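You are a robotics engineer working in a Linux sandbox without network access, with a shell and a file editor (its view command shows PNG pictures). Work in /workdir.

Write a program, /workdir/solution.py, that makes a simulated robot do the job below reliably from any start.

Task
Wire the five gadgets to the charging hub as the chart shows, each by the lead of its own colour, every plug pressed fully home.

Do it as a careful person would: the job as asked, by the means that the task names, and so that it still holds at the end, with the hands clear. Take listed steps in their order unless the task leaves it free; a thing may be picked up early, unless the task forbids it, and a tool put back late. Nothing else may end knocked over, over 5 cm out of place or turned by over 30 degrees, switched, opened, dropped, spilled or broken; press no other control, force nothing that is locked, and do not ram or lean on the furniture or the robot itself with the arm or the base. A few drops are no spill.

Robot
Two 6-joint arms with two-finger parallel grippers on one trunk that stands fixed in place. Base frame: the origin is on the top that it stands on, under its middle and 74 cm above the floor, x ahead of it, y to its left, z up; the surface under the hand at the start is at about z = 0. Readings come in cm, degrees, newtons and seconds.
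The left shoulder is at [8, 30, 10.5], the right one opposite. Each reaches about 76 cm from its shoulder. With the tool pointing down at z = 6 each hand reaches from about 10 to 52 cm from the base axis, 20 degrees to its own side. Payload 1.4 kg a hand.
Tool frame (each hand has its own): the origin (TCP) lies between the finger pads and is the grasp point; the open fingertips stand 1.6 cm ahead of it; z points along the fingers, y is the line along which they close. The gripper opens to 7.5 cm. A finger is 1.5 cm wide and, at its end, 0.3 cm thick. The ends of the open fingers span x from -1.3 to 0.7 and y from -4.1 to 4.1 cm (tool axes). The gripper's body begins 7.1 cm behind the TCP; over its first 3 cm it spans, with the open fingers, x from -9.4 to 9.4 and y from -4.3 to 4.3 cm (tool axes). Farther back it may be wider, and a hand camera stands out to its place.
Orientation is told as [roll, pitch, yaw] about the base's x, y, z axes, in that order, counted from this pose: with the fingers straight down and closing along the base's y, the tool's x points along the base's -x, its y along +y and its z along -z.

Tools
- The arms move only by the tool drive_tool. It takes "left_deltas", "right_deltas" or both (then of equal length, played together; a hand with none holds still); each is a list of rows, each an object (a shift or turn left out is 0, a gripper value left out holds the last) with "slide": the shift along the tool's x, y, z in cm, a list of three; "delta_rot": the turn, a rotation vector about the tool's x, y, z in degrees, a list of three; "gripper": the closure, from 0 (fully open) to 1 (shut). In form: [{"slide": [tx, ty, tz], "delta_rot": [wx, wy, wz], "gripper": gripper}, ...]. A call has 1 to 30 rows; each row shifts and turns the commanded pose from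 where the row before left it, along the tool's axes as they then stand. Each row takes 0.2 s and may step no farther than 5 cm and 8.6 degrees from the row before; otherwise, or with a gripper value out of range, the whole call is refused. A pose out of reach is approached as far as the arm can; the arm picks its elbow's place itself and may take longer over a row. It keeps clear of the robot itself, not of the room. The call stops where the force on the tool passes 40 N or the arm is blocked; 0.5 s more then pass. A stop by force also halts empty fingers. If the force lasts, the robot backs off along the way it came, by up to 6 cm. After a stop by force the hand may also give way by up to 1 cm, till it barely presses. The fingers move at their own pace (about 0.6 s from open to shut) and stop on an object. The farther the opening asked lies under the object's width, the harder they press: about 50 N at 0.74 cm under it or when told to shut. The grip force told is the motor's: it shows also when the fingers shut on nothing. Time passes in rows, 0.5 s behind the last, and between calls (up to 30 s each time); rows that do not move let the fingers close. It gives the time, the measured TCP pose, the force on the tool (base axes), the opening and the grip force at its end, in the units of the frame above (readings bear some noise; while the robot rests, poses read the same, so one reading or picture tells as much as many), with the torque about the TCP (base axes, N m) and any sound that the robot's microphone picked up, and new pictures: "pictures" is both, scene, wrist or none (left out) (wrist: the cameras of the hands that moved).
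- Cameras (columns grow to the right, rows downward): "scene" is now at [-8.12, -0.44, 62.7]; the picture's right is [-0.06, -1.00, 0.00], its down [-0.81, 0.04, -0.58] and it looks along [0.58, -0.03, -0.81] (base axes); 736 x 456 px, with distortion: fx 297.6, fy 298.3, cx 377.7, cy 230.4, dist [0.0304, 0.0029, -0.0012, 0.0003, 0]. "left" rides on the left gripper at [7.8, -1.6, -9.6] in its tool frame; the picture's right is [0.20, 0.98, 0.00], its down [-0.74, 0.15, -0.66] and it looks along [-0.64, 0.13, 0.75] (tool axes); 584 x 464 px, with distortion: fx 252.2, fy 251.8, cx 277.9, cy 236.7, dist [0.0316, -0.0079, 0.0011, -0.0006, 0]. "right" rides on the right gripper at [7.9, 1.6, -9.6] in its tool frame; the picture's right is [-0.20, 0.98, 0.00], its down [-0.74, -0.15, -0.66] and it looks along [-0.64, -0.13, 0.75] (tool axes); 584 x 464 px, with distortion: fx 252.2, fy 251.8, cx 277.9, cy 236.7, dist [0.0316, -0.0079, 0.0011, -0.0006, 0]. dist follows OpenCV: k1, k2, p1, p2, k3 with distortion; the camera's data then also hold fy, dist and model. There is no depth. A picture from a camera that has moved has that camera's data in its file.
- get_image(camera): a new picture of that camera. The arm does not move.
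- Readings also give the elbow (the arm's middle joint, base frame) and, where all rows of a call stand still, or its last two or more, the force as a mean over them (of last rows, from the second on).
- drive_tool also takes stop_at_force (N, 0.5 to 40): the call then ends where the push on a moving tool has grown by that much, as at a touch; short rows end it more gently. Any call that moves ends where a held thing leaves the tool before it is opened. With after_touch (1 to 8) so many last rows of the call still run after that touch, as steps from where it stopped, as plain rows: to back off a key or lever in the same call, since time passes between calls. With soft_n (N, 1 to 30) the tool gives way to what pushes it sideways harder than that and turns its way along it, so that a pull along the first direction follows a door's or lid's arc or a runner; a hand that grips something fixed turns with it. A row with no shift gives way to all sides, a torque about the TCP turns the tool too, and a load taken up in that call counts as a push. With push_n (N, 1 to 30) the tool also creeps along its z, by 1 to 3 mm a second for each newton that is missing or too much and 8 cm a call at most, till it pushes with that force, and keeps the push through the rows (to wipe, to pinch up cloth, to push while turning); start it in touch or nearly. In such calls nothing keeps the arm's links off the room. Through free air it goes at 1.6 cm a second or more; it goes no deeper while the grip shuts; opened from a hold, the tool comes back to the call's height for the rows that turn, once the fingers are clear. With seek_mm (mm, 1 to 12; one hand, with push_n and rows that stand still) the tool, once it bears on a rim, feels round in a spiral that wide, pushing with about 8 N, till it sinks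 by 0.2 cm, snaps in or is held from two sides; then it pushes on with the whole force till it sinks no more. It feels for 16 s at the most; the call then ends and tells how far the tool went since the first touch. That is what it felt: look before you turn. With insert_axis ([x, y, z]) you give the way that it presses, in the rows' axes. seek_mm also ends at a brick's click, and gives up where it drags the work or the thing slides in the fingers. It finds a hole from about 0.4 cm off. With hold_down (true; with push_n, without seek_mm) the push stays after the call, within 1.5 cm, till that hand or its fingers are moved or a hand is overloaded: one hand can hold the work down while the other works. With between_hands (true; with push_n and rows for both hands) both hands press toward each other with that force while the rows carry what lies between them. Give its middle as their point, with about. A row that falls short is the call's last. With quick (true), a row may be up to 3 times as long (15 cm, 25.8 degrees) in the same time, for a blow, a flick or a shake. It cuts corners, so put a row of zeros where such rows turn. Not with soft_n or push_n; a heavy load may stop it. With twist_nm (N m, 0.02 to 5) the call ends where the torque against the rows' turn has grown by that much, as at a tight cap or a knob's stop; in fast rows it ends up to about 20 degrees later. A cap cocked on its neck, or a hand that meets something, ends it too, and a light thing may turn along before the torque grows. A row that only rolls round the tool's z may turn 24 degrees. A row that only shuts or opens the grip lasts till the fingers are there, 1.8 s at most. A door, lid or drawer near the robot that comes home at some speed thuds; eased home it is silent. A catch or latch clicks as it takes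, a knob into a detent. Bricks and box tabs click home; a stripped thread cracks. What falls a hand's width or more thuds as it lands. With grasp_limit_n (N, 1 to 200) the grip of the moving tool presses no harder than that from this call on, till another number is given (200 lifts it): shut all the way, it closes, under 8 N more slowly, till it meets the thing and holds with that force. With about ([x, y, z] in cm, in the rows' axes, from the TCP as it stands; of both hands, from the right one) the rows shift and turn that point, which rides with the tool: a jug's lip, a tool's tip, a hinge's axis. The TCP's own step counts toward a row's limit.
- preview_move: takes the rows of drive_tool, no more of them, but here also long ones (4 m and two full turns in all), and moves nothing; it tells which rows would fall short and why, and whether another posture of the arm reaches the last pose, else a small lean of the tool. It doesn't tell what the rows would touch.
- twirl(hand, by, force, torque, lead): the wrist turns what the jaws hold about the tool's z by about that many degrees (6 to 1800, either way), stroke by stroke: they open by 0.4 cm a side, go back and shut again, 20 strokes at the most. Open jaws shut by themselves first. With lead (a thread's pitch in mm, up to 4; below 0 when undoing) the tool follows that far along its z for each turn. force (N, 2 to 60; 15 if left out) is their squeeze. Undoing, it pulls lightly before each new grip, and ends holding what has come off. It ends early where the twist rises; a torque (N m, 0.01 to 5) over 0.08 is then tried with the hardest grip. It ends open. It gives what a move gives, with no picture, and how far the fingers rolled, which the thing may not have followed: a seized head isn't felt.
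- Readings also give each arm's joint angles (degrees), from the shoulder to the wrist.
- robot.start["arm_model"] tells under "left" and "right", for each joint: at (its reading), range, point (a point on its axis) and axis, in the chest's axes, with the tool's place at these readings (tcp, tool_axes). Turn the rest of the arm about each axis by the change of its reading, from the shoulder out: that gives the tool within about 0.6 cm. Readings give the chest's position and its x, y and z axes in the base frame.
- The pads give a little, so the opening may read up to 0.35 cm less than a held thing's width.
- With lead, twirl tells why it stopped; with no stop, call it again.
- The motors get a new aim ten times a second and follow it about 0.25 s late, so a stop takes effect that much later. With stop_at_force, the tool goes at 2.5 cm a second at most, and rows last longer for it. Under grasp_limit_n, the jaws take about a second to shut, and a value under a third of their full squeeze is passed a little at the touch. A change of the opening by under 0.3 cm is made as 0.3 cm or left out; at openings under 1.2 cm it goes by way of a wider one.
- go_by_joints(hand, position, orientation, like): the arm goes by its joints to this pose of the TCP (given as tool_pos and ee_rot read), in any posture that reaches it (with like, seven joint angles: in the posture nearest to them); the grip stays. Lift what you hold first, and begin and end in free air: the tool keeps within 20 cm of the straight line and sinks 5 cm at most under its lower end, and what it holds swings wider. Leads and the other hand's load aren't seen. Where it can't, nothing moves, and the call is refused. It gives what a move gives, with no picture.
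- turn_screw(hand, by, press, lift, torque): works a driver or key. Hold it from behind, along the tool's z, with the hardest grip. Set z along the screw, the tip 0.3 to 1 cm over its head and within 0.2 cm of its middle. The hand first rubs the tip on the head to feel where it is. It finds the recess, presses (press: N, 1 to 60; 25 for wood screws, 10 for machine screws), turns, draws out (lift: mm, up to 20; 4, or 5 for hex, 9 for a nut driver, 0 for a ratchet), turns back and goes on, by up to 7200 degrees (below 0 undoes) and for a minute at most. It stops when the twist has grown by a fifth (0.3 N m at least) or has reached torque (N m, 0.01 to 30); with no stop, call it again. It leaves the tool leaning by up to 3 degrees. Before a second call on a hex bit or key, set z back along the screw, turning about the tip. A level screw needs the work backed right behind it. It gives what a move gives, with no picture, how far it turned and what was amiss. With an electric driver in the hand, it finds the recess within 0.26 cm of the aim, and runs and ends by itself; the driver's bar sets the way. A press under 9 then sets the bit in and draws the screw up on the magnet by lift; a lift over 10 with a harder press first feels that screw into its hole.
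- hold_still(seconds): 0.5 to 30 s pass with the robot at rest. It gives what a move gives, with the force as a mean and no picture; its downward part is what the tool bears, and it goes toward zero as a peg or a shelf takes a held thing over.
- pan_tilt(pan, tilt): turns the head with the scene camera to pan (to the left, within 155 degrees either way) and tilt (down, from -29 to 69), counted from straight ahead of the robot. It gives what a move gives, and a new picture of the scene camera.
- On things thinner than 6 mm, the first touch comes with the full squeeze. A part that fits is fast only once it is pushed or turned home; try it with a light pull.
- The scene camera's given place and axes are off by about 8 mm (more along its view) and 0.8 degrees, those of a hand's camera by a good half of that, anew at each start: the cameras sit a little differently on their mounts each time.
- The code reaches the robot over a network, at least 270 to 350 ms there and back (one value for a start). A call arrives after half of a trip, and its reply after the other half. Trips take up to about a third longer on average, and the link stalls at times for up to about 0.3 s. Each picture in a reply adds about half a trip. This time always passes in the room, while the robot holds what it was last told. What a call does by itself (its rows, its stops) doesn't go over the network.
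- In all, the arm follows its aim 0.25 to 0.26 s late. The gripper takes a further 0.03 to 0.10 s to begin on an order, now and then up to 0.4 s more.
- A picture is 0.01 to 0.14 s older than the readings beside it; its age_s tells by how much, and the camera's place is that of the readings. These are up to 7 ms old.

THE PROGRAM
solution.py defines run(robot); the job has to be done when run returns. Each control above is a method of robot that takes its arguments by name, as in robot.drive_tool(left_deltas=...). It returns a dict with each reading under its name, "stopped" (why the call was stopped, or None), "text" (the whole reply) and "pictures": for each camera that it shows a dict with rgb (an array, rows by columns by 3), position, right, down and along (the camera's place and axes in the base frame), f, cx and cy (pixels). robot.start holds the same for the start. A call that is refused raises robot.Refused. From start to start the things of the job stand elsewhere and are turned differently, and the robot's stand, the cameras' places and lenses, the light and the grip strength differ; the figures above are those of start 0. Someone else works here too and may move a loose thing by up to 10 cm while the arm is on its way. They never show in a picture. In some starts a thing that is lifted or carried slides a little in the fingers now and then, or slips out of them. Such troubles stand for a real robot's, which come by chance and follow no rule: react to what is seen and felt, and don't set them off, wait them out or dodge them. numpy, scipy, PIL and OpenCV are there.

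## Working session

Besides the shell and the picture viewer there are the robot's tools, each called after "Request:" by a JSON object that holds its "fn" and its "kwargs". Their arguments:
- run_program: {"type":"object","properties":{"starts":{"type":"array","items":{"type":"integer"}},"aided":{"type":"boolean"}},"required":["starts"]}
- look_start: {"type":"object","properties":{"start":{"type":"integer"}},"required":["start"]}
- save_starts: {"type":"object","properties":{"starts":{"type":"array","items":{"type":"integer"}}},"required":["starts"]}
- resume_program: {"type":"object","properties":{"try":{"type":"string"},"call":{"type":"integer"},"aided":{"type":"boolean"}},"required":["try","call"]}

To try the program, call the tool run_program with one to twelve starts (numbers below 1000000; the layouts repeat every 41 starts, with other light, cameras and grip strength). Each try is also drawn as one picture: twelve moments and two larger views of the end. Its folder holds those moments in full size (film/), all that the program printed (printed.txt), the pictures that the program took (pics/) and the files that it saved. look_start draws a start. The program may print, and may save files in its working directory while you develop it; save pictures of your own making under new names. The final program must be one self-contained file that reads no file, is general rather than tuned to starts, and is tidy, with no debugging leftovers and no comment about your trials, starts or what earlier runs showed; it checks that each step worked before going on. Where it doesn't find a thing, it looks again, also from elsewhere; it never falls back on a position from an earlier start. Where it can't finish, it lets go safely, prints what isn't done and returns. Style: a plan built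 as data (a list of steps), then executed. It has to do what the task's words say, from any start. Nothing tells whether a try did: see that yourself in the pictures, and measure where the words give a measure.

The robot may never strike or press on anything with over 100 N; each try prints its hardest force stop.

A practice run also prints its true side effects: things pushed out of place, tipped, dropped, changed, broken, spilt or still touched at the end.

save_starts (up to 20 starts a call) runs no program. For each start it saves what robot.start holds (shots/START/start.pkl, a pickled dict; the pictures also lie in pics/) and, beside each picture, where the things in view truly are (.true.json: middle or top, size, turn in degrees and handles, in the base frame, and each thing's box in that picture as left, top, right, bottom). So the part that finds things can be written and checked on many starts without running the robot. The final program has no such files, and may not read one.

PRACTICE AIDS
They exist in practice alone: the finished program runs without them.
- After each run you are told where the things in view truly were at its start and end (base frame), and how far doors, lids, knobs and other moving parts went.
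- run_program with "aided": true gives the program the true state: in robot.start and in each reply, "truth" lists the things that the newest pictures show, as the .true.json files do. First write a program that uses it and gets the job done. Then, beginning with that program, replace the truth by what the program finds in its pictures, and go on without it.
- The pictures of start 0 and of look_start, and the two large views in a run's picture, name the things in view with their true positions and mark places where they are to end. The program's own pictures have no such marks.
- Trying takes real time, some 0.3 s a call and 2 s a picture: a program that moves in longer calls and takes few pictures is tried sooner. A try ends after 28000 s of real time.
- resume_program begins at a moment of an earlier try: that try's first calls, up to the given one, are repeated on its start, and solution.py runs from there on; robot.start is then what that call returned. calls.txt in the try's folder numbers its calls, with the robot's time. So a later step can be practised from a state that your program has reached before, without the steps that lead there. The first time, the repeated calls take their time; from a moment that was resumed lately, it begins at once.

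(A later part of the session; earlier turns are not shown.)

Request:
{"fn": "run_program", "kwargs": {"starts": [165,166,168,169,170,171,173,175,176,177,178,155], "aided": true}}

```text
start 165: the program ran to its end; ended at 1086 s after 390 calls; force stops 0; side effects: none; picture: runs/026_start165/film.png
truly, at the start (base frame, cm): red lead middle [9.7, 54.9, 0.2]; red wide plug middle [12.1, 68.3, 0.5], turned -19.0 degrees; red small plug middle [16.3, 66.8, 0.6], turned -19.0 degrees; blue lead middle [35.6, 73.6, 0.2]; blue wide plug middle [39.0, 83.1, 0.5], turned -32.0 degrees; blue small plug middle [42.7, 80.6, 0.5], turned -32.0 degrees; white lead middle [27.5, 40.5, 0.2]; white wide plug middle [27.8, 50.6, 0.5], turned -14.0 degrees; white small plug middle [32.1, 49.4, 0.5], turned -14.0 degrees; yellow lead middle [19.4, 14.4, 0.2]; yellow wide plug middle [13.7, 27.2, 0.5], turned 15.0 degrees; yellow small plug middle [18.0, 28.4, 0.6], turned 15.0 degrees; green lead middle [36.4, 10.0, 0.2]; green wide plug middle [36.3, 22.6, 0.5], turned 29.0 degrees; green small plug middle [40.2, 24.6, 0.5], turned 29.0 degrees; wifi router middle [47.6, 27.4, 7.3], turned -91.0 degrees
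truly, at the end (base frame, cm): red lead middle [38.9, 54.5, 2.9]; red wide plug middle [42.0, 44.5, 2.9], turned -90.0 degrees; red small plug middle [44.2, 70.0, 2.8], turned -90.0 degrees; blue lead middle [33.1, 55.9, 1.5]; blue wide plug middle [42.0, 51.7, 2.8], turned -91.0 degrees; blue small plug middle [41.5, 60.7, 2.8], turned -88.0 degrees; white lead middle [33.3, 31.4, 1.5]; white wide plug middle [42.0, 37.3, 2.8], turned -90.0 degrees; white small plug middle [43.5, 27.1, 2.8], turned -91.0 degrees; yellow lead middle [30.9, 32.1, 1.2]; yellow wide plug middle [42.0, 48.0, 2.8], turned -89.0 degrees; yellow small plug middle [41.9, 16.5, 2.8], turned -90.0 degrees; green lead middle [30.6, 24.6, 0.9]; green wide plug middle [42.0, 40.9, 2.8], turned -89.0 degrees; green small plug middle [41.2, 5.2, 2.8], turned -92.0 degrees
All five gadgets are wired to the hub.

start 166: the program ran to its end; ended at 1787 s after 617 calls; force stops 0; side effects: none; picture: runs/026_start166/film.png
truly, at the start (base frame, cm): red lead middle [21.4, 30.1, 0.3]; blue lead middle [25.1, 25.9, 0.2]; blue wide plug middle [22.6, 35.7, 0.5], turned 1.0 degrees; blue small plug middle [27.1, 35.7, 0.5], turned 1.0 degrees; white lead middle [20.0, -10.4, 0.2]; white wide plug middle [17.7, -0.6, 0.5], turned 1.0 degrees; white small plug middle [22.1, -0.6, 0.5], turned 1.0 degrees; yellow lead middle [23.2, -27.4, 0.2]; yellow wide plug middle [19.6, -13.8, 0.5], turned 6.0 degrees; yellow small plug middle [24.0, -13.3, 0.6], turned 6.0 degrees; green lead middle [38.2, -27.9, 0.2]; green wide plug middle [32.1, -14.2, 0.5], turned 16.0 degrees; green small plug middle [36.4, -13.1, 0.5], turned 16.0 degrees; battery pack middle [47.1, 26.2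, 6.9], turned -90.0 degrees; pocket radio middle [43.6, 37.6, 4.3], turned -102.0 degrees; emergency lantern middle [46.1, -18.7, 7.5], turned -94.0 degrees
truly, at the end (base frame, cm): red lead middle [34.5, 23.7, 1.8]; red wide plug middle [42.0, 9.5, 2.8], turned -91.0 degrees; red small plug middle [44.0, 37.4, 2.8], turned -89.0 degrees; blue lead middle [33.2, 21.4, 1.5]; blue wide plug middle [42.0, 16.7, 2.8], turned -91.0 degrees; blue small plug middle [41.5, 26.1, 2.8], turned -89.0 degrees; white lead middle [20.5, -10.1, 0.2]; white wide plug middle [18.1, -0.1, 0.5], turned 7.0 degrees; white small plug middle [22.1, -0.6, 0.5], turned 2.0 degrees; yellow lead middle [31.9, 13.1, 2.6]; yellow wide plug middle [42.0, 13.1, 2.8], turned -90.0 degrees; yellow small plug middle [36.2, 3.1, 2.9], turned 167.0 degrees; green lead middle [30.2, -9.0, 1.0]; green wide plug middle [42.0, 5.9, 2.8], turned -90.0 degrees; green small plug middle [41.2, -27.6, 2.8], turned -92.0 degrees
Not done: plug the white lead into the wifi router; plug the white lead into port 5

start 168: the program ran to its end; ended at 1243 s after 458 calls; force stops 0; side effects: none; picture: runs/026_start168/film.png
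truly, at the start (base frame, cm): red lead middle [14.2, 17.8, 0.2]; red wide plug middle [18.5, 30.7, 0.5], turned -28.0 degrees; red small plug middle [22.4, 28.7, 0.6], turned -28.0 degrees; blue lead middle [24.7, 17.3, 0.2]; blue wide plug middle [29.2, 26.3, 0.5], turned -40.0 degrees; blue small plug middle [32.5, 23.4, 0.5], turned -40.0 degrees; white lead middle [25.0, -9.9, 1.3]; white wide plug middle [24.3, -4.6, 0.5], turned 24.0 degrees; white small plug middle [28.4, -3.0, 0.5], turned 23.0 degrees; yellow lead middle [29.6, -27.9, 0.4]; yellow wide plug middle [22.7, -16.2, 0.5], turned 13.0 degrees; yellow small plug middle [26.8, -13.6, 0.6], turned 24.0 degrees; green lead middle [30.7, -25.7, 0.3]; green wide plug middle [32.5, -10.1, 0.5], turned -10.0 degrees; green small plug middle [36.7, -12.9, 0.5], turned -6.0 degrees; pocket radio middle [41.3, 30.8, 4.3], turned -86.0 degrees
truly, at the end (base frame, cm): red lead middle [38.2, 15.2, 2.9]; red wide plug middle [42.0, 4.5, 2.9], turned -90.0 degrees; red small plug middle [44.2, 30.7, 2.8], turned -90.0 degrees; blue lead middle [33.3, 15.3, 1.5]; blue wide plug middle [42.0, 11.7, 2.8], turned -92.0 degrees; blue small plug middle [41.5, 20.5, 2.8], turned -89.0 degrees; white lead middle [36.8, -4.0, 2.1]; white wide plug middle [42.0, -2.7, 2.8], turned -89.0 degrees; white small plug middle [43.5, -12.0, 2.8], turned -90.0 degrees; yellow lead middle [30.9, -8.2, 1.4]; yellow wide plug middle [42.0, 8.1, 2.8], turned -90.0 degrees; yellow small plug middle [41.9, -24.1, 2.9], turned -91.0 degrees; green lead middle [31.0, -17.6, 0.9]; green wide plug middle [42.0, 0.9, 2.8], turned -89.0 degrees; green small plug middle [41.2, -36.1, 2.8], turned -91.0 degrees
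All five gadgets are wired to the hub.

start 169: the program ran to its end; ended at 1152 s after 412 calls; force stops 0; side effects: none; picture: runs/026_start169/film.png
truly, at the start (base frame, cm): red lead middle [9.6, 55.4, 0.2]; red wide plug middle [10.0, 68.9, 0.5], turned -11.0 degrees; red small plug middle [14.3, 68.1, 0.6], turned -11.0 degrees; blue lead middle [34.3, 62.6, 0.2]; blue wide plug middle [27.7, 70.2, 0.5], turned 28.0 degrees; blue small plug middle [31.6, 72.2, 0.5], turned 28.0 degrees; white lead middle [19.9, 28.9, 0.2]; white small plug middle [27.7, 35.2, 0.5], turned -38.0 degrees; yellow lead middle [26.7, 8.0, 0.2]; yellow wide plug middle [20.5, 20.6, 0.5], turned 17.0 degrees; yellow small plug middle [24.7, 21.9, 0.6], turned 17.0 degrees; green lead middle [34.5, 5.9, 0.2]; green wide plug middle [32.6, 20.8, 0.5], turned -1.0 degrees; green small plug middle [37.0, 20.6, 0.5], turned -1.0 degrees; wifi router middle [37.0, 38.3, 7.3], turned -84.0 degrees; emergency lantern middle [44.1, 17.5, 7.5], turned -98.0 degrees
truly, at the end (base frame, cm): red lead middle [38.1, 57.7, 2.1]; red wide plug middle [42.0, 44.5, 2.9], turned -90.0 degrees; red small plug middle [44.1, 73.2, 2.8], turned -89.0 degrees; blue lead middle [33.0, 56.1, 1.4]; blue wide plug middle [42.0, 51.7, 2.8], turned -91.0 degrees; blue small plug middle [41.5, 60.8, 2.8], turned -87.0 degrees; white lead middle [33.3, 32.0, 1.6]; white wide plug middle [42.0, 37.3, 2.9], turned -90.0 degrees; white small plug middle [43.5, 28.1, 2.8], turned -90.0 degrees; yellow lead middle [32.0, 31.7, 1.3]; yellow wide plug middle [42.0, 48.1, 2.9], turned -89.0 degrees; yellow small plug middle [41.9, 17.1, 2.8], turned -90.0 degrees; green lead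 middle [30.7, 22.8, 1.0]; green wide plug middle [42.0, 40.8, 2.8], turned -89.0 degrees; green small plug middle [41.2, 4.3, 2.8], turned -91.0 degrees
All five gadgets are wired to the hub.

start 170: the program ran to its end; ended at 40 s after 19 calls; force stops 0; side effects: none; picture: runs/026_start170/film.png
truly, at the start (base frame, cm): red lead middle [20.1, 18.8, 0.2]; red wide plug middle [14.4, 31.1, 0.5], turned 16.0 degrees; red small plug middle [18.6, 32.3, 0.6], turned 16.0 degrees; blue lead middle [31.6, 24.9, 0.2]; blue wide plug middle [27.6, 32.9, 0.5], turned 19.0 degrees; blue small plug middle [31.8, 34.2, 0.5], turned 19.0 degrees; white lead middle [27.3, 8.7, 0.2]; white wide plug middle [29.5, 18.5, 0.5], turned -25.0 degrees; white small plug middle [33.4, 16.6, 0.5], turned -25.0 degrees; yellow lead middle [26.0, -23.0, 0.3]; yellow wide plug middle [17.5, -11.8, 0.5], turned 26.0 degrees; yellow small plug middle [21.4, -9.8, 0.6], turned 30.0 degrees; green lead middle [25.5, -23.0, 0.3]; green wide plug middle [31.7, -9.3, 0.5], turned -33.0 degrees; green small plug middle [35.4, -11.8, 0.5], turned -30.0 degrees; battery pack middle [42.2, 23.8, 6.9], turned -95.0 degrees
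truly, at the end (base frame, cm): red lead middle [20.1, 18.8, 0.2]; red wide plug middle [14.4, 31.1, 0.5], turned 16.0 degrees; red small plug middle [18.6, 32.3, 0.6], turned 16.0 degrees; blue lead middle [31.6, 24.9, 0.2]; blue wide plug middle [27.6, 32.9, 0.5], turned 19.0 degrees; blue small plug middle [31.8, 34.2, 0.5], turned 19.0 degrees; white lead middle [27.3, 8.7, 0.2]; white wide plug middle [29.5, 18.5, 0.5], turned -25.0 degrees; white small plug middle [33.4, 16.6, 0.5], turned -25.0 degrees; yellow lead middle [26.0, -23.0, 0.3]; yellow small plug middle [21.4, -9.8, 0.6], turned 30.0 degrees; green lead middle [25.5, -23.0, 0.3]; green wide plug middle [31.7, -9.3, 0.5], turned -33.0 degrees; green small plug middle [35.4, -11.8, 0.5], turned -30.0 degrees
Not done: wire the gadgets

start 171: the program ran to its end; ended at 1189 s after 444 calls; force stops 0; side effects: none; picture: runs/026_start171/film.png
truly, at the start (base frame, cm): red lead middle [24.4, 23.4, 0.2]; red wide plug middle [19.4, 35.4, 0.5], turned 24.0 degrees; red small plug middle [23.4, 37.2, 0.6], turned 24.0 degrees; blue lead middle [32.0, 17.8, 0.3]; blue wide plug middle [28.5, 25.9, 0.5], turned 10.0 degrees; blue small plug middle [32.8, 26.5, 0.5], turned 10.0 degrees; white lead middle [27.5, -12.7, 0.2]; white wide plug middle [28.4, -2.7, 0.5], turned -15.0 degrees; white small plug middle [32.6, -4.0, 0.5], turned -15.0 degrees; yellow lead middle [29.6, -35.3, 0.3]; yellow wide plug middle [27.0, -21.4, 0.5], turned 2.0 degrees; yellow small plug middle [31.4, -21.3, 0.6], turned 2.0 degrees; green lead middle [32.1, -26.2, 0.3]; green wide plug middle [31.8, -11.3, 0.5], turned -4.0 degrees; green small plug middle [36.2, -11.7, 0.5], turned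 -4.0 degrees; pocket radio middle [42.8, 24.5, 4.3], turned -78.0 degrees
truly, at the end (base frame, cm): red lead middle [33.9, 17.8, 1.6]; red wide plug middle [42.0, 4.5, 2.8], turned -90.0 degrees; red small plug middle [44.2, 30.4, 2.8], turned -89.0 degrees; blue lead middle [34.7, 14.8, 1.7]; blue wide plug middle [42.0, 11.7, 2.8], turned -91.0 degrees; blue small plug middle [41.4, 20.5, 2.8], turned -87.0 degrees; white lead middle [33.3, -7.7, 1.6]; white wide plug middle [42.0, -2.7, 2.8], turned -90.0 degrees; white small plug middle [43.5, -13.0, 2.8], turned -92.0 degrees; yellow lead middle [31.0, -7.8, 1.2]; yellow wide plug middle [42.0, 8.1, 2.8], turned -89.0 degrees; yellow small plug middle [41.9, -23.9, 2.8], turned -90.0 degrees; green lead middle [30.3, -16.9, 1.1]; green wide plug middle [42.0, 0.9, 2.8], turned -89.0 degrees; green small plug middle [41.2, -35.0, 2.8], turned -90.0 degrees
All five gadgets are wired to the hub.

start 173: the program ran to its end; ended at 1382 s after 535 calls; force stops 0; side effects: none; picture: runs/026_start173/film.png
truly, at the start (base frame, cm): red lead middle [29.7, 34.3, 0.2]; red wide plug middle [28.4, 44.7, 0.5], turned 37.0 degrees; red small plug middle [31.9, 47.4, 0.6], turned 37.0 degrees; blue lead middle [33.8, 14.8, 0.2]; blue wide plug middle [29.1, 23.7, 0.5], turned 15.0 degrees; blue small plug middle [33.4, 24.7, 0.5], turned 15.0 degrees; white lead middle [33.1, -3.1, 0.2]; white wide plug middle [28.6, 5.8, 0.5], turned 17.0 degrees; white small plug middle [32.9, 7.0, 0.5], turned 17.0 degrees; yellow lead middle [16.8, -36.3, 0.2]; yellow wide plug middle [22.7, -23.5, 0.5], turned -34.0 degrees; yellow small plug middle [26.4, -26.0, 0.6], turned -34.0 degrees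; green lead middle [30.9, -33.4, 0.2]; green wide plug middle [32.3, -18.4, 0.5], turned -14.0 degrees; green small plug middle [36.5, -19.6, 0.5], turned -14.0 degrees; emergency lantern middle [45.7, -23.9, 7.5], turned -94.0 degrees
truly, at the end (base frame, cm): red lead middle [33.7, 17.2, 1.4]; red wide plug middle [42.0, 4.5, 2.7], turned -91.0 degrees; red small plug middle [44.1, 30.5, 2.9], turned -90.0 degrees; blue lead middle [37.9, 9.6, 2.1]; blue wide plug middle [42.0, 11.8, 2.8], turned -92.0 degrees; blue small plug middle [40.9, 17.1, 2.8], turned -62.0 degrees; white lead middle [33.2, -6.7, 1.4]; white wide plug middle [42.0, -2.7, 2.8], turned -89.0 degrees; white small plug middle [43.4, -11.5, 2.8], turned -92.0 degrees; yellow lead middle [31.2, -8.5, 1.2]; yellow wide plug middle [42.0, 8.1, 2.8], turned -89.0 degrees; yellow small plug middle [42.0, -23.9, 2.8], turned -90.0 degrees; green lead middle [29.8, -14.9, 1.1]; green wide plug middle [42.0, 0.9, 2.8], turned -89.0 degrees; green small plug middle [40.8, -34.3, 2.8], turned -99.0 degrees
All five gadgets are wired to the hub.

start 175: the program ran to its end; ended at 1093 s after 384 calls; force stops 0; side effects: none; picture: runs/026_start175/film.png
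truly, at the start (base frame, cm): red lead middle [23.0, 41.7, 0.3]; red wide plug middle [21.2, 54.8, 0.5], turned 7.0 degrees; red small plug middle [25.5, 55.3, 0.6], turned 7.0 degrees; blue lead middle [20.8, 38.8, 0.2]; blue wide plug middle [18.3, 48.6, 0.5], turned 2.0 degrees; blue small plug middle [22.7, 48.6, 0.5], turned 2.0 degrees; white lead middle [23.5, 14.4, 0.2]; white wide plug middle [25.1, 24.3, 0.5], turned -22.0 degrees; white small plug middle [29.2, 22.6, 0.5], turned -22.0 degrees; yellow lead middle [10.7, -4.1, 0.2]; yellow wide plug middle [11.8, 9.9, 0.5], turned -14.0 degrees; yellow small plug middle [16.1, 8.9, 0.6], turned -14.0 degrees; green lead middle [32.0, -2.3, 0.2]; green wide plug middle [35.7, 12.2, 0.5], turned -23.0 degrees; green small plug middle [39.7, 10.4, 0.5], turned -23.0 degrees; battery pack middle [43.2, 40.2, 6.9], turned -73.0 degrees
truly, at the end (base frame, cm): red lead middle [35.8, 37.1, 1.8]; red wide plug middle [42.0, 24.5, 2.9], turned -90.0 degrees; red small plug middle [44.2, 54.4, 2.8], turned -89.0 degrees; blue lead middle [33.3, 35.2, 1.7]; blue wide plug middle [41.9, 31.7, 2.8], turned -90.0 degrees; blue small plug middle [41.5, 40.5, 2.8], turned -89.0 degrees; white lead middle [33.4, 11.3, 1.4]; white wide plug middle [42.0, 17.3, 2.8], turned -90.0 degrees; white small plug middle [43.5, 7.8, 2.8], turned -90.0 degrees; yellow lead middle [30.6, 12.8, 1.2]; yellow wide plug middle [42.0, 28.1, 2.8], turned -90.0 degrees; yellow small plug middle [41.9, -2.3, 2.8], turned -90.0 degrees; green lead middle [30.6, 2.6, 0.9]; green wide plug middle [42.0, 20.9, 2.8], turned -89.0 degrees; green small plug middle [41.2, -15.8, 2.8], turned -91.0 degrees
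All five gadgets are wired to the hub.

start 176: the program ran to its end; ended at 1285 s after 471 calls; force stops 0; side effects: none; picture: runs/026_start176/film.png
truly, at the start (base frame, cm): red lead middle [9.9, 54.0, 0.2]; red wide plug middle [13.4, 67.1, 0.5], turned -24.0 degrees; red small plug middle [17.4, 65.3, 0.6], turned -24.0 degrees; blue lead middle [32.2, 57.3, 0.3]; blue wide plug middle [29.9, 64.1, 0.5], turned 4.0 degrees; blue small plug middle [34.3, 64.3, 0.5], turned 4.0 degrees; white lead middle [27.7, 44.3, 0.2]; white wide plug middle [27.0, 52.1, 0.5], turned 24.0 degrees; white small plug middle [31.0, 53.8, 0.5], turned 24.0 degrees; yellow lead middle [15.0, 16.1, 0.2]; yellow wide plug middle [13.2, 30.1, 0.5], turned -2.0 degrees; yellow small plug middle [17.6, 30.0, 0.6], turned -2.0 degrees; green lead middle [30.4, 24.1, 0.2]; green wide plug middle [28.5, 39.0, 0.5], turned -1.0 degrees; green small plug middle [32.9, 38.8, 0.5], turned -1.0 degrees; wifi router middle [42.0, 28.7, 7.3], turned -77.0 degrees
truly, at the end (base frame, cm): red lead middle [35.8, 56.6, 1.8]; red wide plug middle [42.0, 44.5, 2.8], turned -90.0 degrees; red small plug middle [44.2, 74.3, 2.8], turned -89.0 degrees; blue lead middle [36.2, 58.1, 2.3]; blue wide plug middle [42.0, 51.7, 2.8], turned -90.0 degrees; blue small plug middle [41.5, 61.0, 2.8], turned -89.0 degrees; white lead middle [39.2, 36.8, 2.6]; white wide plug middle [42.0, 37.3, 2.8], turned -89.0 degrees; white small plug middle [43.5, 28.2, 2.8], turned -91.0 degrees; yellow lead middle [30.8, 32.2, 1.3]; yellow wide plug middle [42.0, 48.1, 2.9], turned -90.0 degrees; yellow small plug middle [42.0, 16.6, 2.8], turned -90.0 degrees; green lead middle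 [30.0, 23.7, 1.0]; green wide plug middle [42.0, 40.9, 2.8], turned -90.0 degrees; green small plug middle [41.2, 6.0, 2.8], turned -94.0 degrees
All five gadgets are wired to the hub.

start 177: the program ran to its end; ended at 1386 s after 487 calls; force stops 0; side effects: none; picture: runs/026_start177/film.png
truly, at the start (base frame, cm): red lead middle [12.6, 56.6, 0.2]; red wide plug middle [9.1, 69.7, 0.5], turned 6.0 degrees; red small plug middle [13.5, 70.2, 0.6], turned 5.0 degrees; blue lead middle [34.4, 66.8, 0.2]; blue wide plug middle [30.6, 76.2, 0.5], turned 9.0 degrees; blue small plug middle [35.0, 76.8, 0.5], turned 9.0 degrees; white lead middle [27.9, 40.5, 0.2]; white wide plug middle [21.6, 48.3, 0.5], turned 26.0 degrees; white small plug middle [25.6, 50.2, 0.5], turned 26.0 degrees; yellow lead middle [22.1, 6.9, 0.2]; yellow wide plug middle [22.9, 20.9, 0.5], turned -12.0 degrees; yellow small plug middle [27.2, 20.0, 0.6], turned -12.0 degrees; green lead middle [32.8, 13.4, 0.2]; green wide plug middle [31.6, 28.1, 0.5], turned 2.0 degrees; green small plug middle [36.0, 28.2, 0.5], turned 2.0 degrees; wifi router middle [38.1, 38.3, 7.3], turned -57.0 degrees
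truly, at the end (base frame, cm): red lead middle [35.5, 57.0, 2.3]; red wide plug middle [42.0, 44.5, 2.8], turned -90.0 degrees; red small plug middle [44.2, 74.0, 2.8], turned -89.0 degrees; blue lead middle [33.4, 56.6, 1.3]; blue wide plug middle [42.0, 51.7, 2.8], turned -91.0 degrees; blue small plug middle [41.5, 61.9, 2.8], turned -86.0 degrees; white lead middle [34.8, 34.0, 1.9]; white wide plug middle [42.0, 37.3, 2.9], turned -90.0 degrees; white small plug middle [43.5, 28.5, 2.8], turned -94.0 degrees; yellow lead middle [31.0, 32.1, 1.1]; yellow wide plug middle [42.0, 48.1, 2.8], turned -89.0 degrees; yellow small plug middle [42.0, 17.2, 2.8], turned -91.0 degrees; green lead middle [30.4, 23.9, 1.0]; green wide plug middle [42.0, 40.9, 2.8], turned -88.0 degrees; green small plug middle [41.2, 4.8, 2.8], turned -91.0 degrees
All five gadgets are wired to the hub.

start 178: the program ran to its end; ended at 2147 s after 812 calls; force stops 0; side effects: none; picture: runs/026_start178/film.png
truly, at the start (base frame, cm): red lead middle [28.0, 13.5, 0.2]; red wide plug middle [19.7, 24.3, 0.5], turned 28.0 degrees; red small plug middle [23.6, 26.4, 0.6], turned 28.0 degrees; blue lead middle [41.2, 23.4, 0.2]; blue wide plug middle [41.4, 33.5, 0.5], turned -14.0 degrees; blue small plug middle [45.6, 32.4, 0.5], turned -14.0 degrees; white lead middle [17.9, -12.1, 0.2]; white wide plug middle [20.1, -2.3, 0.5], turned -25.0 degrees; white small plug middle [24.0, -4.3, 0.5], turned -25.0 degrees; yellow lead middle [19.3, -40.6, 0.2]; yellow wide plug middle [17.5, -26.7, 0.5], turned -2.0 degrees; yellow small plug middle [21.9, -26.8, 0.6], turned -2.0 degrees; green lead middle [38.3, -33.0, 0.2]; green wide plug middle [42.9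, -22.7, 0.5], turned 19.0 degrees; green small plug middle [47.1, -21.4, 0.5], turned 19.0 degrees; emergency lantern middle [46.9, -32.4, 7.5], turned -82.0 degrees
truly, at the end (base frame, cm): red lead middle [38.5, 3.6, 1.1]; red wide plug middle [42.0, -5.4, 2.7], turned -93.0 degrees; red small plug middle [44.2, 20.0, 2.8], turned -90.0 degrees; blue lead middle [33.2, 6.5, 1.7]; blue wide plug middle [42.0, 1.7, 2.8], turned -92.0 degrees; blue small plug middle [41.5, 10.5, 2.9], turned -90.0 degrees; white lead middle [32.7, -14.9, 1.2]; white wide plug middle [42.0, -12.7, 2.8], turned -90.0 degrees; white small plug middle [42.3, -19.8, 2.7], turned -108.0 degrees; yellow lead middle [30.5, -17.1, 1.4]; yellow wide plug middle [42.0, -1.9, 2.8], turned -90.0 degrees; yellow small plug middle [42.0, -32.2, 2.8], turned -91.0 degrees; green lead middle [32.5, -25.9, 1.6]; green wide plug middle [42.0, -9.1, 2.7], turned 90.0 degrees; green small plug middle [41.2, -46.0, 2.8], turned -92.0 degrees
All five gadgets are wired to the hub.

start 155: the program ran to its end; ended at 2299 s after 897 calls; force stops 0; side effects: none; picture: runs/026_start155/film.png
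truly, at the start (base frame, cm): red lead middle [21.3, 26.1, 0.2]; blue lead middle [33.1, 26.2, 0.2]; blue wide plug middle [35.7, 36.0, 0.5], turned -27.0 degrees; blue small plug middle [39.5, 33.9, 0.5], turned -27.0 degrees; white lead middle [15.8, -0.6, 0.2]; white wide plug middle [19.1, 8.9, 0.5], turned -31.0 degrees; white small plug middle [22.8, 6.5, 0.5], turned -31.0 degrees; yellow lead middle [29.5, -19.4, 0.2]; yellow wide plug middle [32.6, -9.0, 0.5], turned 22.0 degrees; yellow small plug middle [36.7, -7.3, 0.6], turned 22.0 degrees; green lead middle [46.3, -25.4, 3.7]; green wide plug middle [35.4, -16.9, 0.5], turned 32.0 degrees; green small plug middle [39.1, -14.7, 0.5], turned 32.0 degrees; pocket radio middle [46.6, 33.2, 4.3], turned -94.0 degrees; battery pack middle [47.1, 21.4, 6.9], turned -91.0 degrees; emergency lantern middle [45.8, -24.7, 7.5], turned -97.0 degrees
truly, at the end (base frame, cm): red lead middle [34.3, 19.2, 2.1]; red wide plug middle [42.0, 4.5, 2.8], turned -90.0 degrees; red small plug middle [44.2, 33.1, 2.8], turned -89.0 degrees; blue lead middle [33.2, 16.2, 1.5]; blue wide plug middle [42.0, 11.7, 2.8], turned -90.0 degrees; blue small plug middle [41.5, 21.3, 2.8], turned -88.0 degrees; white lead middle [33.3, -8.4, 1.6]; white wide plug middle [42.0, -2.7, 2.8], turned -90.0 degrees; white small plug middle [43.5, -12.9, 2.8], turned -90.0 degrees; yellow lead middle [29.6, -6.7, 0.6]; yellow wide plug middle [42.0, 8.1, 2.8], turned -89.0 degrees; yellow small plug middle [35.7, -25.7, 0.6], turned -91.0 degrees; green lead middle [31.3, -18.2, 0.8]; green wide plug middle [42.0, 0.8, 2.8], turned -88.0 degrees; green small plug middle [41.2, -35.4, 2.8], turned -94.0 degrees
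Not done: plug the yellow lead into the emergency lantern
```

```bash
cd /workdir && cat runs/026_start170/printed.txt | cut -c1-400 | head -60
```

```text
Not done: wire the gadgets
```

```bash
cd /workdir && cat parts/p6*.py parts/p9*.py
```

```text
# ---------------------------------------------------------------- the robot and what it knows

# Calibration poses: (swing from the hub's bearing, reach, height, heading against the swing, tilt).
TOUR = [(0, 26, 27, 0, 30), (-25, 32, 23, 35, 28), (0, 38, 23, 0, 22), (20, 33, 23, -35, 28), (10, 26, 20, -15, 35),
        (18, 24, 11, -45, 38), (0, 23, 9, 0, 42), (0, 23, 14, 0, 12), (-22, 24, 11, 45, 38), (-12, 28, 21, -15, 35),
        (8, 30, 31, 15, 48)]


class Station:
    def __init__(self, robot):
        self.robot, self.reply = robot, robot.start
        self.arms = [Arm(self, hand) for hand in SIDE]
        self.head = HeadModel()
        self.snaps, self.pops = 0, 0  # how often a plug was heard to go home and to come loose
        self.hub, self.wall, self.ports = None, None, None
        self.gadgets = {}  # colour -> pose
        self.measured = set()  # the gadgets whose pose was read off their lettering
        self.pushes = dict.fromkeys(GADGETS, 0)  # how often each was pushed against the rail
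        self.plugged = []  # (colour, end), where the end is "hub" or "gadget"
        self.identified = {}  # colour -> (end, place) of a plug that the fingers have told from the other by its width
        self.misses = []  # (colour, place) where the fingers failed to take a plug or a cord
        self.on_top = None  # the lead that was laid out last
        self.second_look = None  # (colour, where the head saw it, its pose from close by) of a plug on which the cameras differ
        self.loose = {}  # colour -> end -> pose of the plugs that lie on the table
        self.scene = None

    def call(self, name, **arguments):
        try:
            self.reply = getattr(self.robot, name)(**arguments)
        except self.robot.Refused as refusal:
            raise Trouble(f"the robot refused {name}: {refusal}") from refusal
        heard = " ".join(re.findall(r"heard: (.*)", self.reply["text"]))
        self.snaps, self.pops = self.snaps + heard.count("snap"), self.pops + heard.count("pop")
        return self.reply

    def other(self, arm):
        return self.arms[arm is self.arms[0]]

    def room(self, without=(), grow=0.0, **options):
        """The obstacles as they stand now, but for the gadgets of these colours."""
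        rail = rail_x(self.hub)
        boxes = [box_round(HUB, self.hub, grow),
                 (rail + 0.5, self.hub[1], 0, 0.5 + grow, 50, RAIL_HEIGHT + grow),
                 (rail + 29, self.hub[1], 0, 5, 150, 100)]
        boxes += [(rail + front + 10, self.hub[1] - 4, 0, 10 + grow, 23 + grow, top) for front, top in ((4, 14), (9, 24), (14, 42))]
        boxes += [box_round(GADGETS[colour], pose, grow) for colour, pose in self.gadgets.items() if colour not in without]
        return Room(tuple(boxes), self.wall - grow, **options)

    def head_view(self, pan, tilt):
        picture = self.call("pan_tilt", pan=float(pan), tilt=float(tilt))["pictures"]["scene"]
        return View(picture, self.head.camera(picture))

    def pan_to_hub(self):
        return bearing([self.hub[0] - 4, self.hub[1] - 4])

    def fold_arms(self):
        """Lifts both hands straight out from between the things and parks them."""
        for arm in self.arms:
            arm.drive([arm.q + [0, -20, 5, 0, 0, 0], READY])
            arm.fold()

    def find_hub(self):
        for pan in (self.reply["head pan, tilt"][0], 15, 45, -15):
            view = self.head_view(pan, 55)
            shares = colour_shares(view, view.on_level(view.lens[:2, 2], 0)[0], 30)
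            self.hub = find_body(view, evidence(shares, "dark"), HUB, (35, 60), (-25, 65))
            if self.hub is not None:
                shift, fit = face_shift([(view, np.zeros(view.rgb.shape[:2], bool))], HUB_TOP, self.hub, 7, 7)
                self.hub += shift * (fit > 0.5)
                self.wall = find_wall(view, shares, self.hub)
                return
        raise Trouble("the hub is nowhere to be seen")

    def read_chart(self):
        for swing, tilt in ((0, 30), (-12, 22), (12, 35)):
            view = self.head_view(self.pan_to_hub() + swing, tilt)
            self.ports = read_chart(view, colour_shares(view, self.hub, 30), self.hub)
            if self.ports:
                return
        raise Trouble("the chart cannot be read")

    def look_round(self, swing=0, tilt=55):
        """A head view, the pixels that the robot hides in it, and its colours."""
        view = self.head_view(self.pan_to_hub() + swing, tilt)
        robot = [drum(4.5, 0, 25), *(solid for arm in self.arms for solid in arm.solids(arm.q, arm.opening))]
        return view, covered(view, robot, 1), colour_shares(view, self.hub - [15, 0, 0], 25)

    def survey(self):
        """Parks the arms and finds the gadgets with the head camera."""
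        for arm in self.arms:
            arm.park(self.room())
        snap(self)  #DEV
        for swing, tilt in ((0, 55), (-20, 48), (20, 48)):
            self.scene = view, hidden, shares = self.look_round(swing, tilt)
            found = {colour: find_gadget(view, shares, colour, self.hub) for colour in GADGETS}
            if all(pose is not None for pose in found.values()):
                break
        self.gadgets.update({colour: pose for colour, pose in found.items() if pose is not None})
        if len(self.gadgets) < len(GADGETS):
            raise Trouble("a gadget is nowhere to be seen")
        self.measured = set()
        for colour, pose in self.gadgets.items():
            nearer = [placed(solid, place) for other, place in self.gadgets.items() if place[0] < pose[0] - 4
                      for solid in GADGETS[other].solids]
            body, unseen = GADGETS[colour], hidden | covered(view, nearer)
            alike = [pose + [0, 0, by] for by in (-90, 90) if body.depth == body.width and abs(pose[2] + by) < 70]
            pose, fit = max((locate(view, unseen, body, guess) for guess in (pose, *alike)), key=lambda found: found[1])
            note("  gadget", colour, pose, round(fit, 2), self.gadgets[colour] - pose)  #DEV
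            if fit > 0.45:
                self.gadgets[colour] = pose
                self.measured.add(colour)

    def calibrate(self):
        """Shows each hand's camera the scene from many postures and fits the arms' errors to the pictures."""
        self.survey()
        room = self.room(grow=2.5, floor=2.5)
        pictures = [self.head_view(self.pan_to_hub() + swing, tilt).picture for swing, tilt in ((-20, 57), (0, 35), (15, 55))]
        shots = [(self.head, picture, picture) for picture in pictures]
        for arm in self.arms:
            toward = np.clip(bearing(self.hub - arm_base(arm.hand)), -48, 48)
            for swing, reach, height, heading, tilt in TOUR:
                place = arm_base(arm.hand) * [1, 1, 0] + reach * along(toward + swing)
                goals = [arm.model.joints(place + (height + rise) * UP, aim(toward + swing + heading, tilt))
                         for rise in (0, 5, 10)]
                goals = [q for q in goals if q is not None and room.clearance(arm, q, OPENING) > 1.5]
                if goals:
                    arm.travel(goals[0], room, look=True)
                    shots.append((arm.model, arm.q, arm.look()[0].picture))
            arm.park(room)
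        agreeing = calibrate(shots)
        note("calibrated", agreeing, *(m.errors for m in (self.head, *(a.model for a in self.arms))))  #DEV
        for arm in self.arms:
            if sum(count > 40 for count, shot in zip(agreeing, shots) if shot[0] is arm.model) < 5:
                raise Trouble(f"too few pictures of the {arm.hand} hand agree")
        views = [View(picture, model.camera(at)) for model, at, picture in shots]
        looks = [(view, np.zeros(view.rgb.shape[:2], bool)) for view in views if view.position[2] > 22]
        shift, fit = face_shift(looks, HUB_TOP, self.hub, 7, 7)
        note("hub", self.hub + shift, shift, fit)  #DEV
        if fit < 0.25:
            raise Trouble("the hub's lettering cannot be made out")
        self.hub, self.wall = self.hub + shift, self.wall + shift[1]

    def let_go(self):
        """Sets down whatever a hand holds and lifts the hand clear."""
        for arm in self.arms:
            if not arm.parked and self.hub is not None:
                with contextlib.suppress(Trouble):
                    arm.let_go(self.room(floor=-5))

    def socket(self, colour, end):
        """The body that takes this end of a lead, its pose, and the socket's place."""
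        if end == "hub":
            body, pose, offset = HUB, self.hub, PORT_OFFSETS[self.ports[colour]]
        else:
            body, pose, offset = GADGETS[colour], self.gadgets[colour], 0
        return body, pose, placed(np.array([-body.depth / 2, offset, SOCKET_HEIGHT]), pose)


# ---------------------------------------------------------------- the plan

@dataclass(frozen=True)
class Step:
    title: str
    action: object
    arguments: tuple = ()


PREPARATION = [Step("fold the arms out of the way", Station.fold_arms),
               Step("find the hub", Station.find_hub),
               Step("read the chart", Station.read_chart),
               Step("calibrate the arms", Station.calibrate),
               Step("find the gadgets and the leads", survey_plugs)]
TIDYING = [Step("draw the leads off the gadgets", free_leads),
           Step("stand the gadgets against the rail", stand_gadgets)]
CLOSING = [Step("check that every plug is home", check_plugs),
           Step("take the hands clear", survey_plugs)]
ROUNDS = 3
TRIES = 4


def wiring_plan(station):
    """The plugging steps that are still to do: first for a lead that is begun, then for those nearest to the sockets.

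    The gadget's plug lies on the sockets' side of its hairpin.  Taking it first opens the hairpin; the other would flip it over.
    """
    def rank(colour):
        return (not any((colour, end) in station.plugged for end in ENDS),
                -max((pose[0] for pose in station.loose[colour].values()), default=0))

    return [Step(f"plug the {colour} lead into {target}", connect, (colour, end)) for colour in sorted(GADGETS, key=rank)
            for end, target in (("gadget", f"the {GADGETS[colour].name}"), ("hub", f"port {station.ports[colour]}"))
            if (colour, end) not in station.plugged]


def works(station, step):
    """Runs a step.  After trouble the hands let go and it is tried again."""
    for _ in range(TRIES):
        try:
            note("STEP", step.title)  #DEV
            step.action(station, *step.arguments)
            return True
        except Trouble as trouble:
            print(f"Could not {step.title}: {trouble}.")
            note("TROUBLE", trouble)  #DEV
            station.let_go()
    return False


def wire(station):
    """Runs the wiring plan, which is put in order anew after every step, and again for what is left.  Gives what stays undone."""
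    for _ in range(ROUNDS):
        put_off = []
        for step in TIDYING:
            works(station, step)
        while plan := [step for step in wiring_plan(station) if step not in put_off]:
            if works(station, plan[0]):
                put_off = [step for step in put_off if step.arguments[0] != plan[0].arguments[0]]
            else:
                put_off.append(plan[0])
        undone = [step for step in CLOSING if not works(station, step)] + wiring_plan(station)
        if not undone:
            break
    return undone


def run(robot):
    station = Station(robot)
    if all(works(station, step) for step in PREPARATION):
        undone = [step.title for step in wire(station)]
    else:
        undone = ["wire the gadgets"]
    print("Not done: " + "; ".join(undone) if undone else "All five gadgets are wired to the hub.")
```

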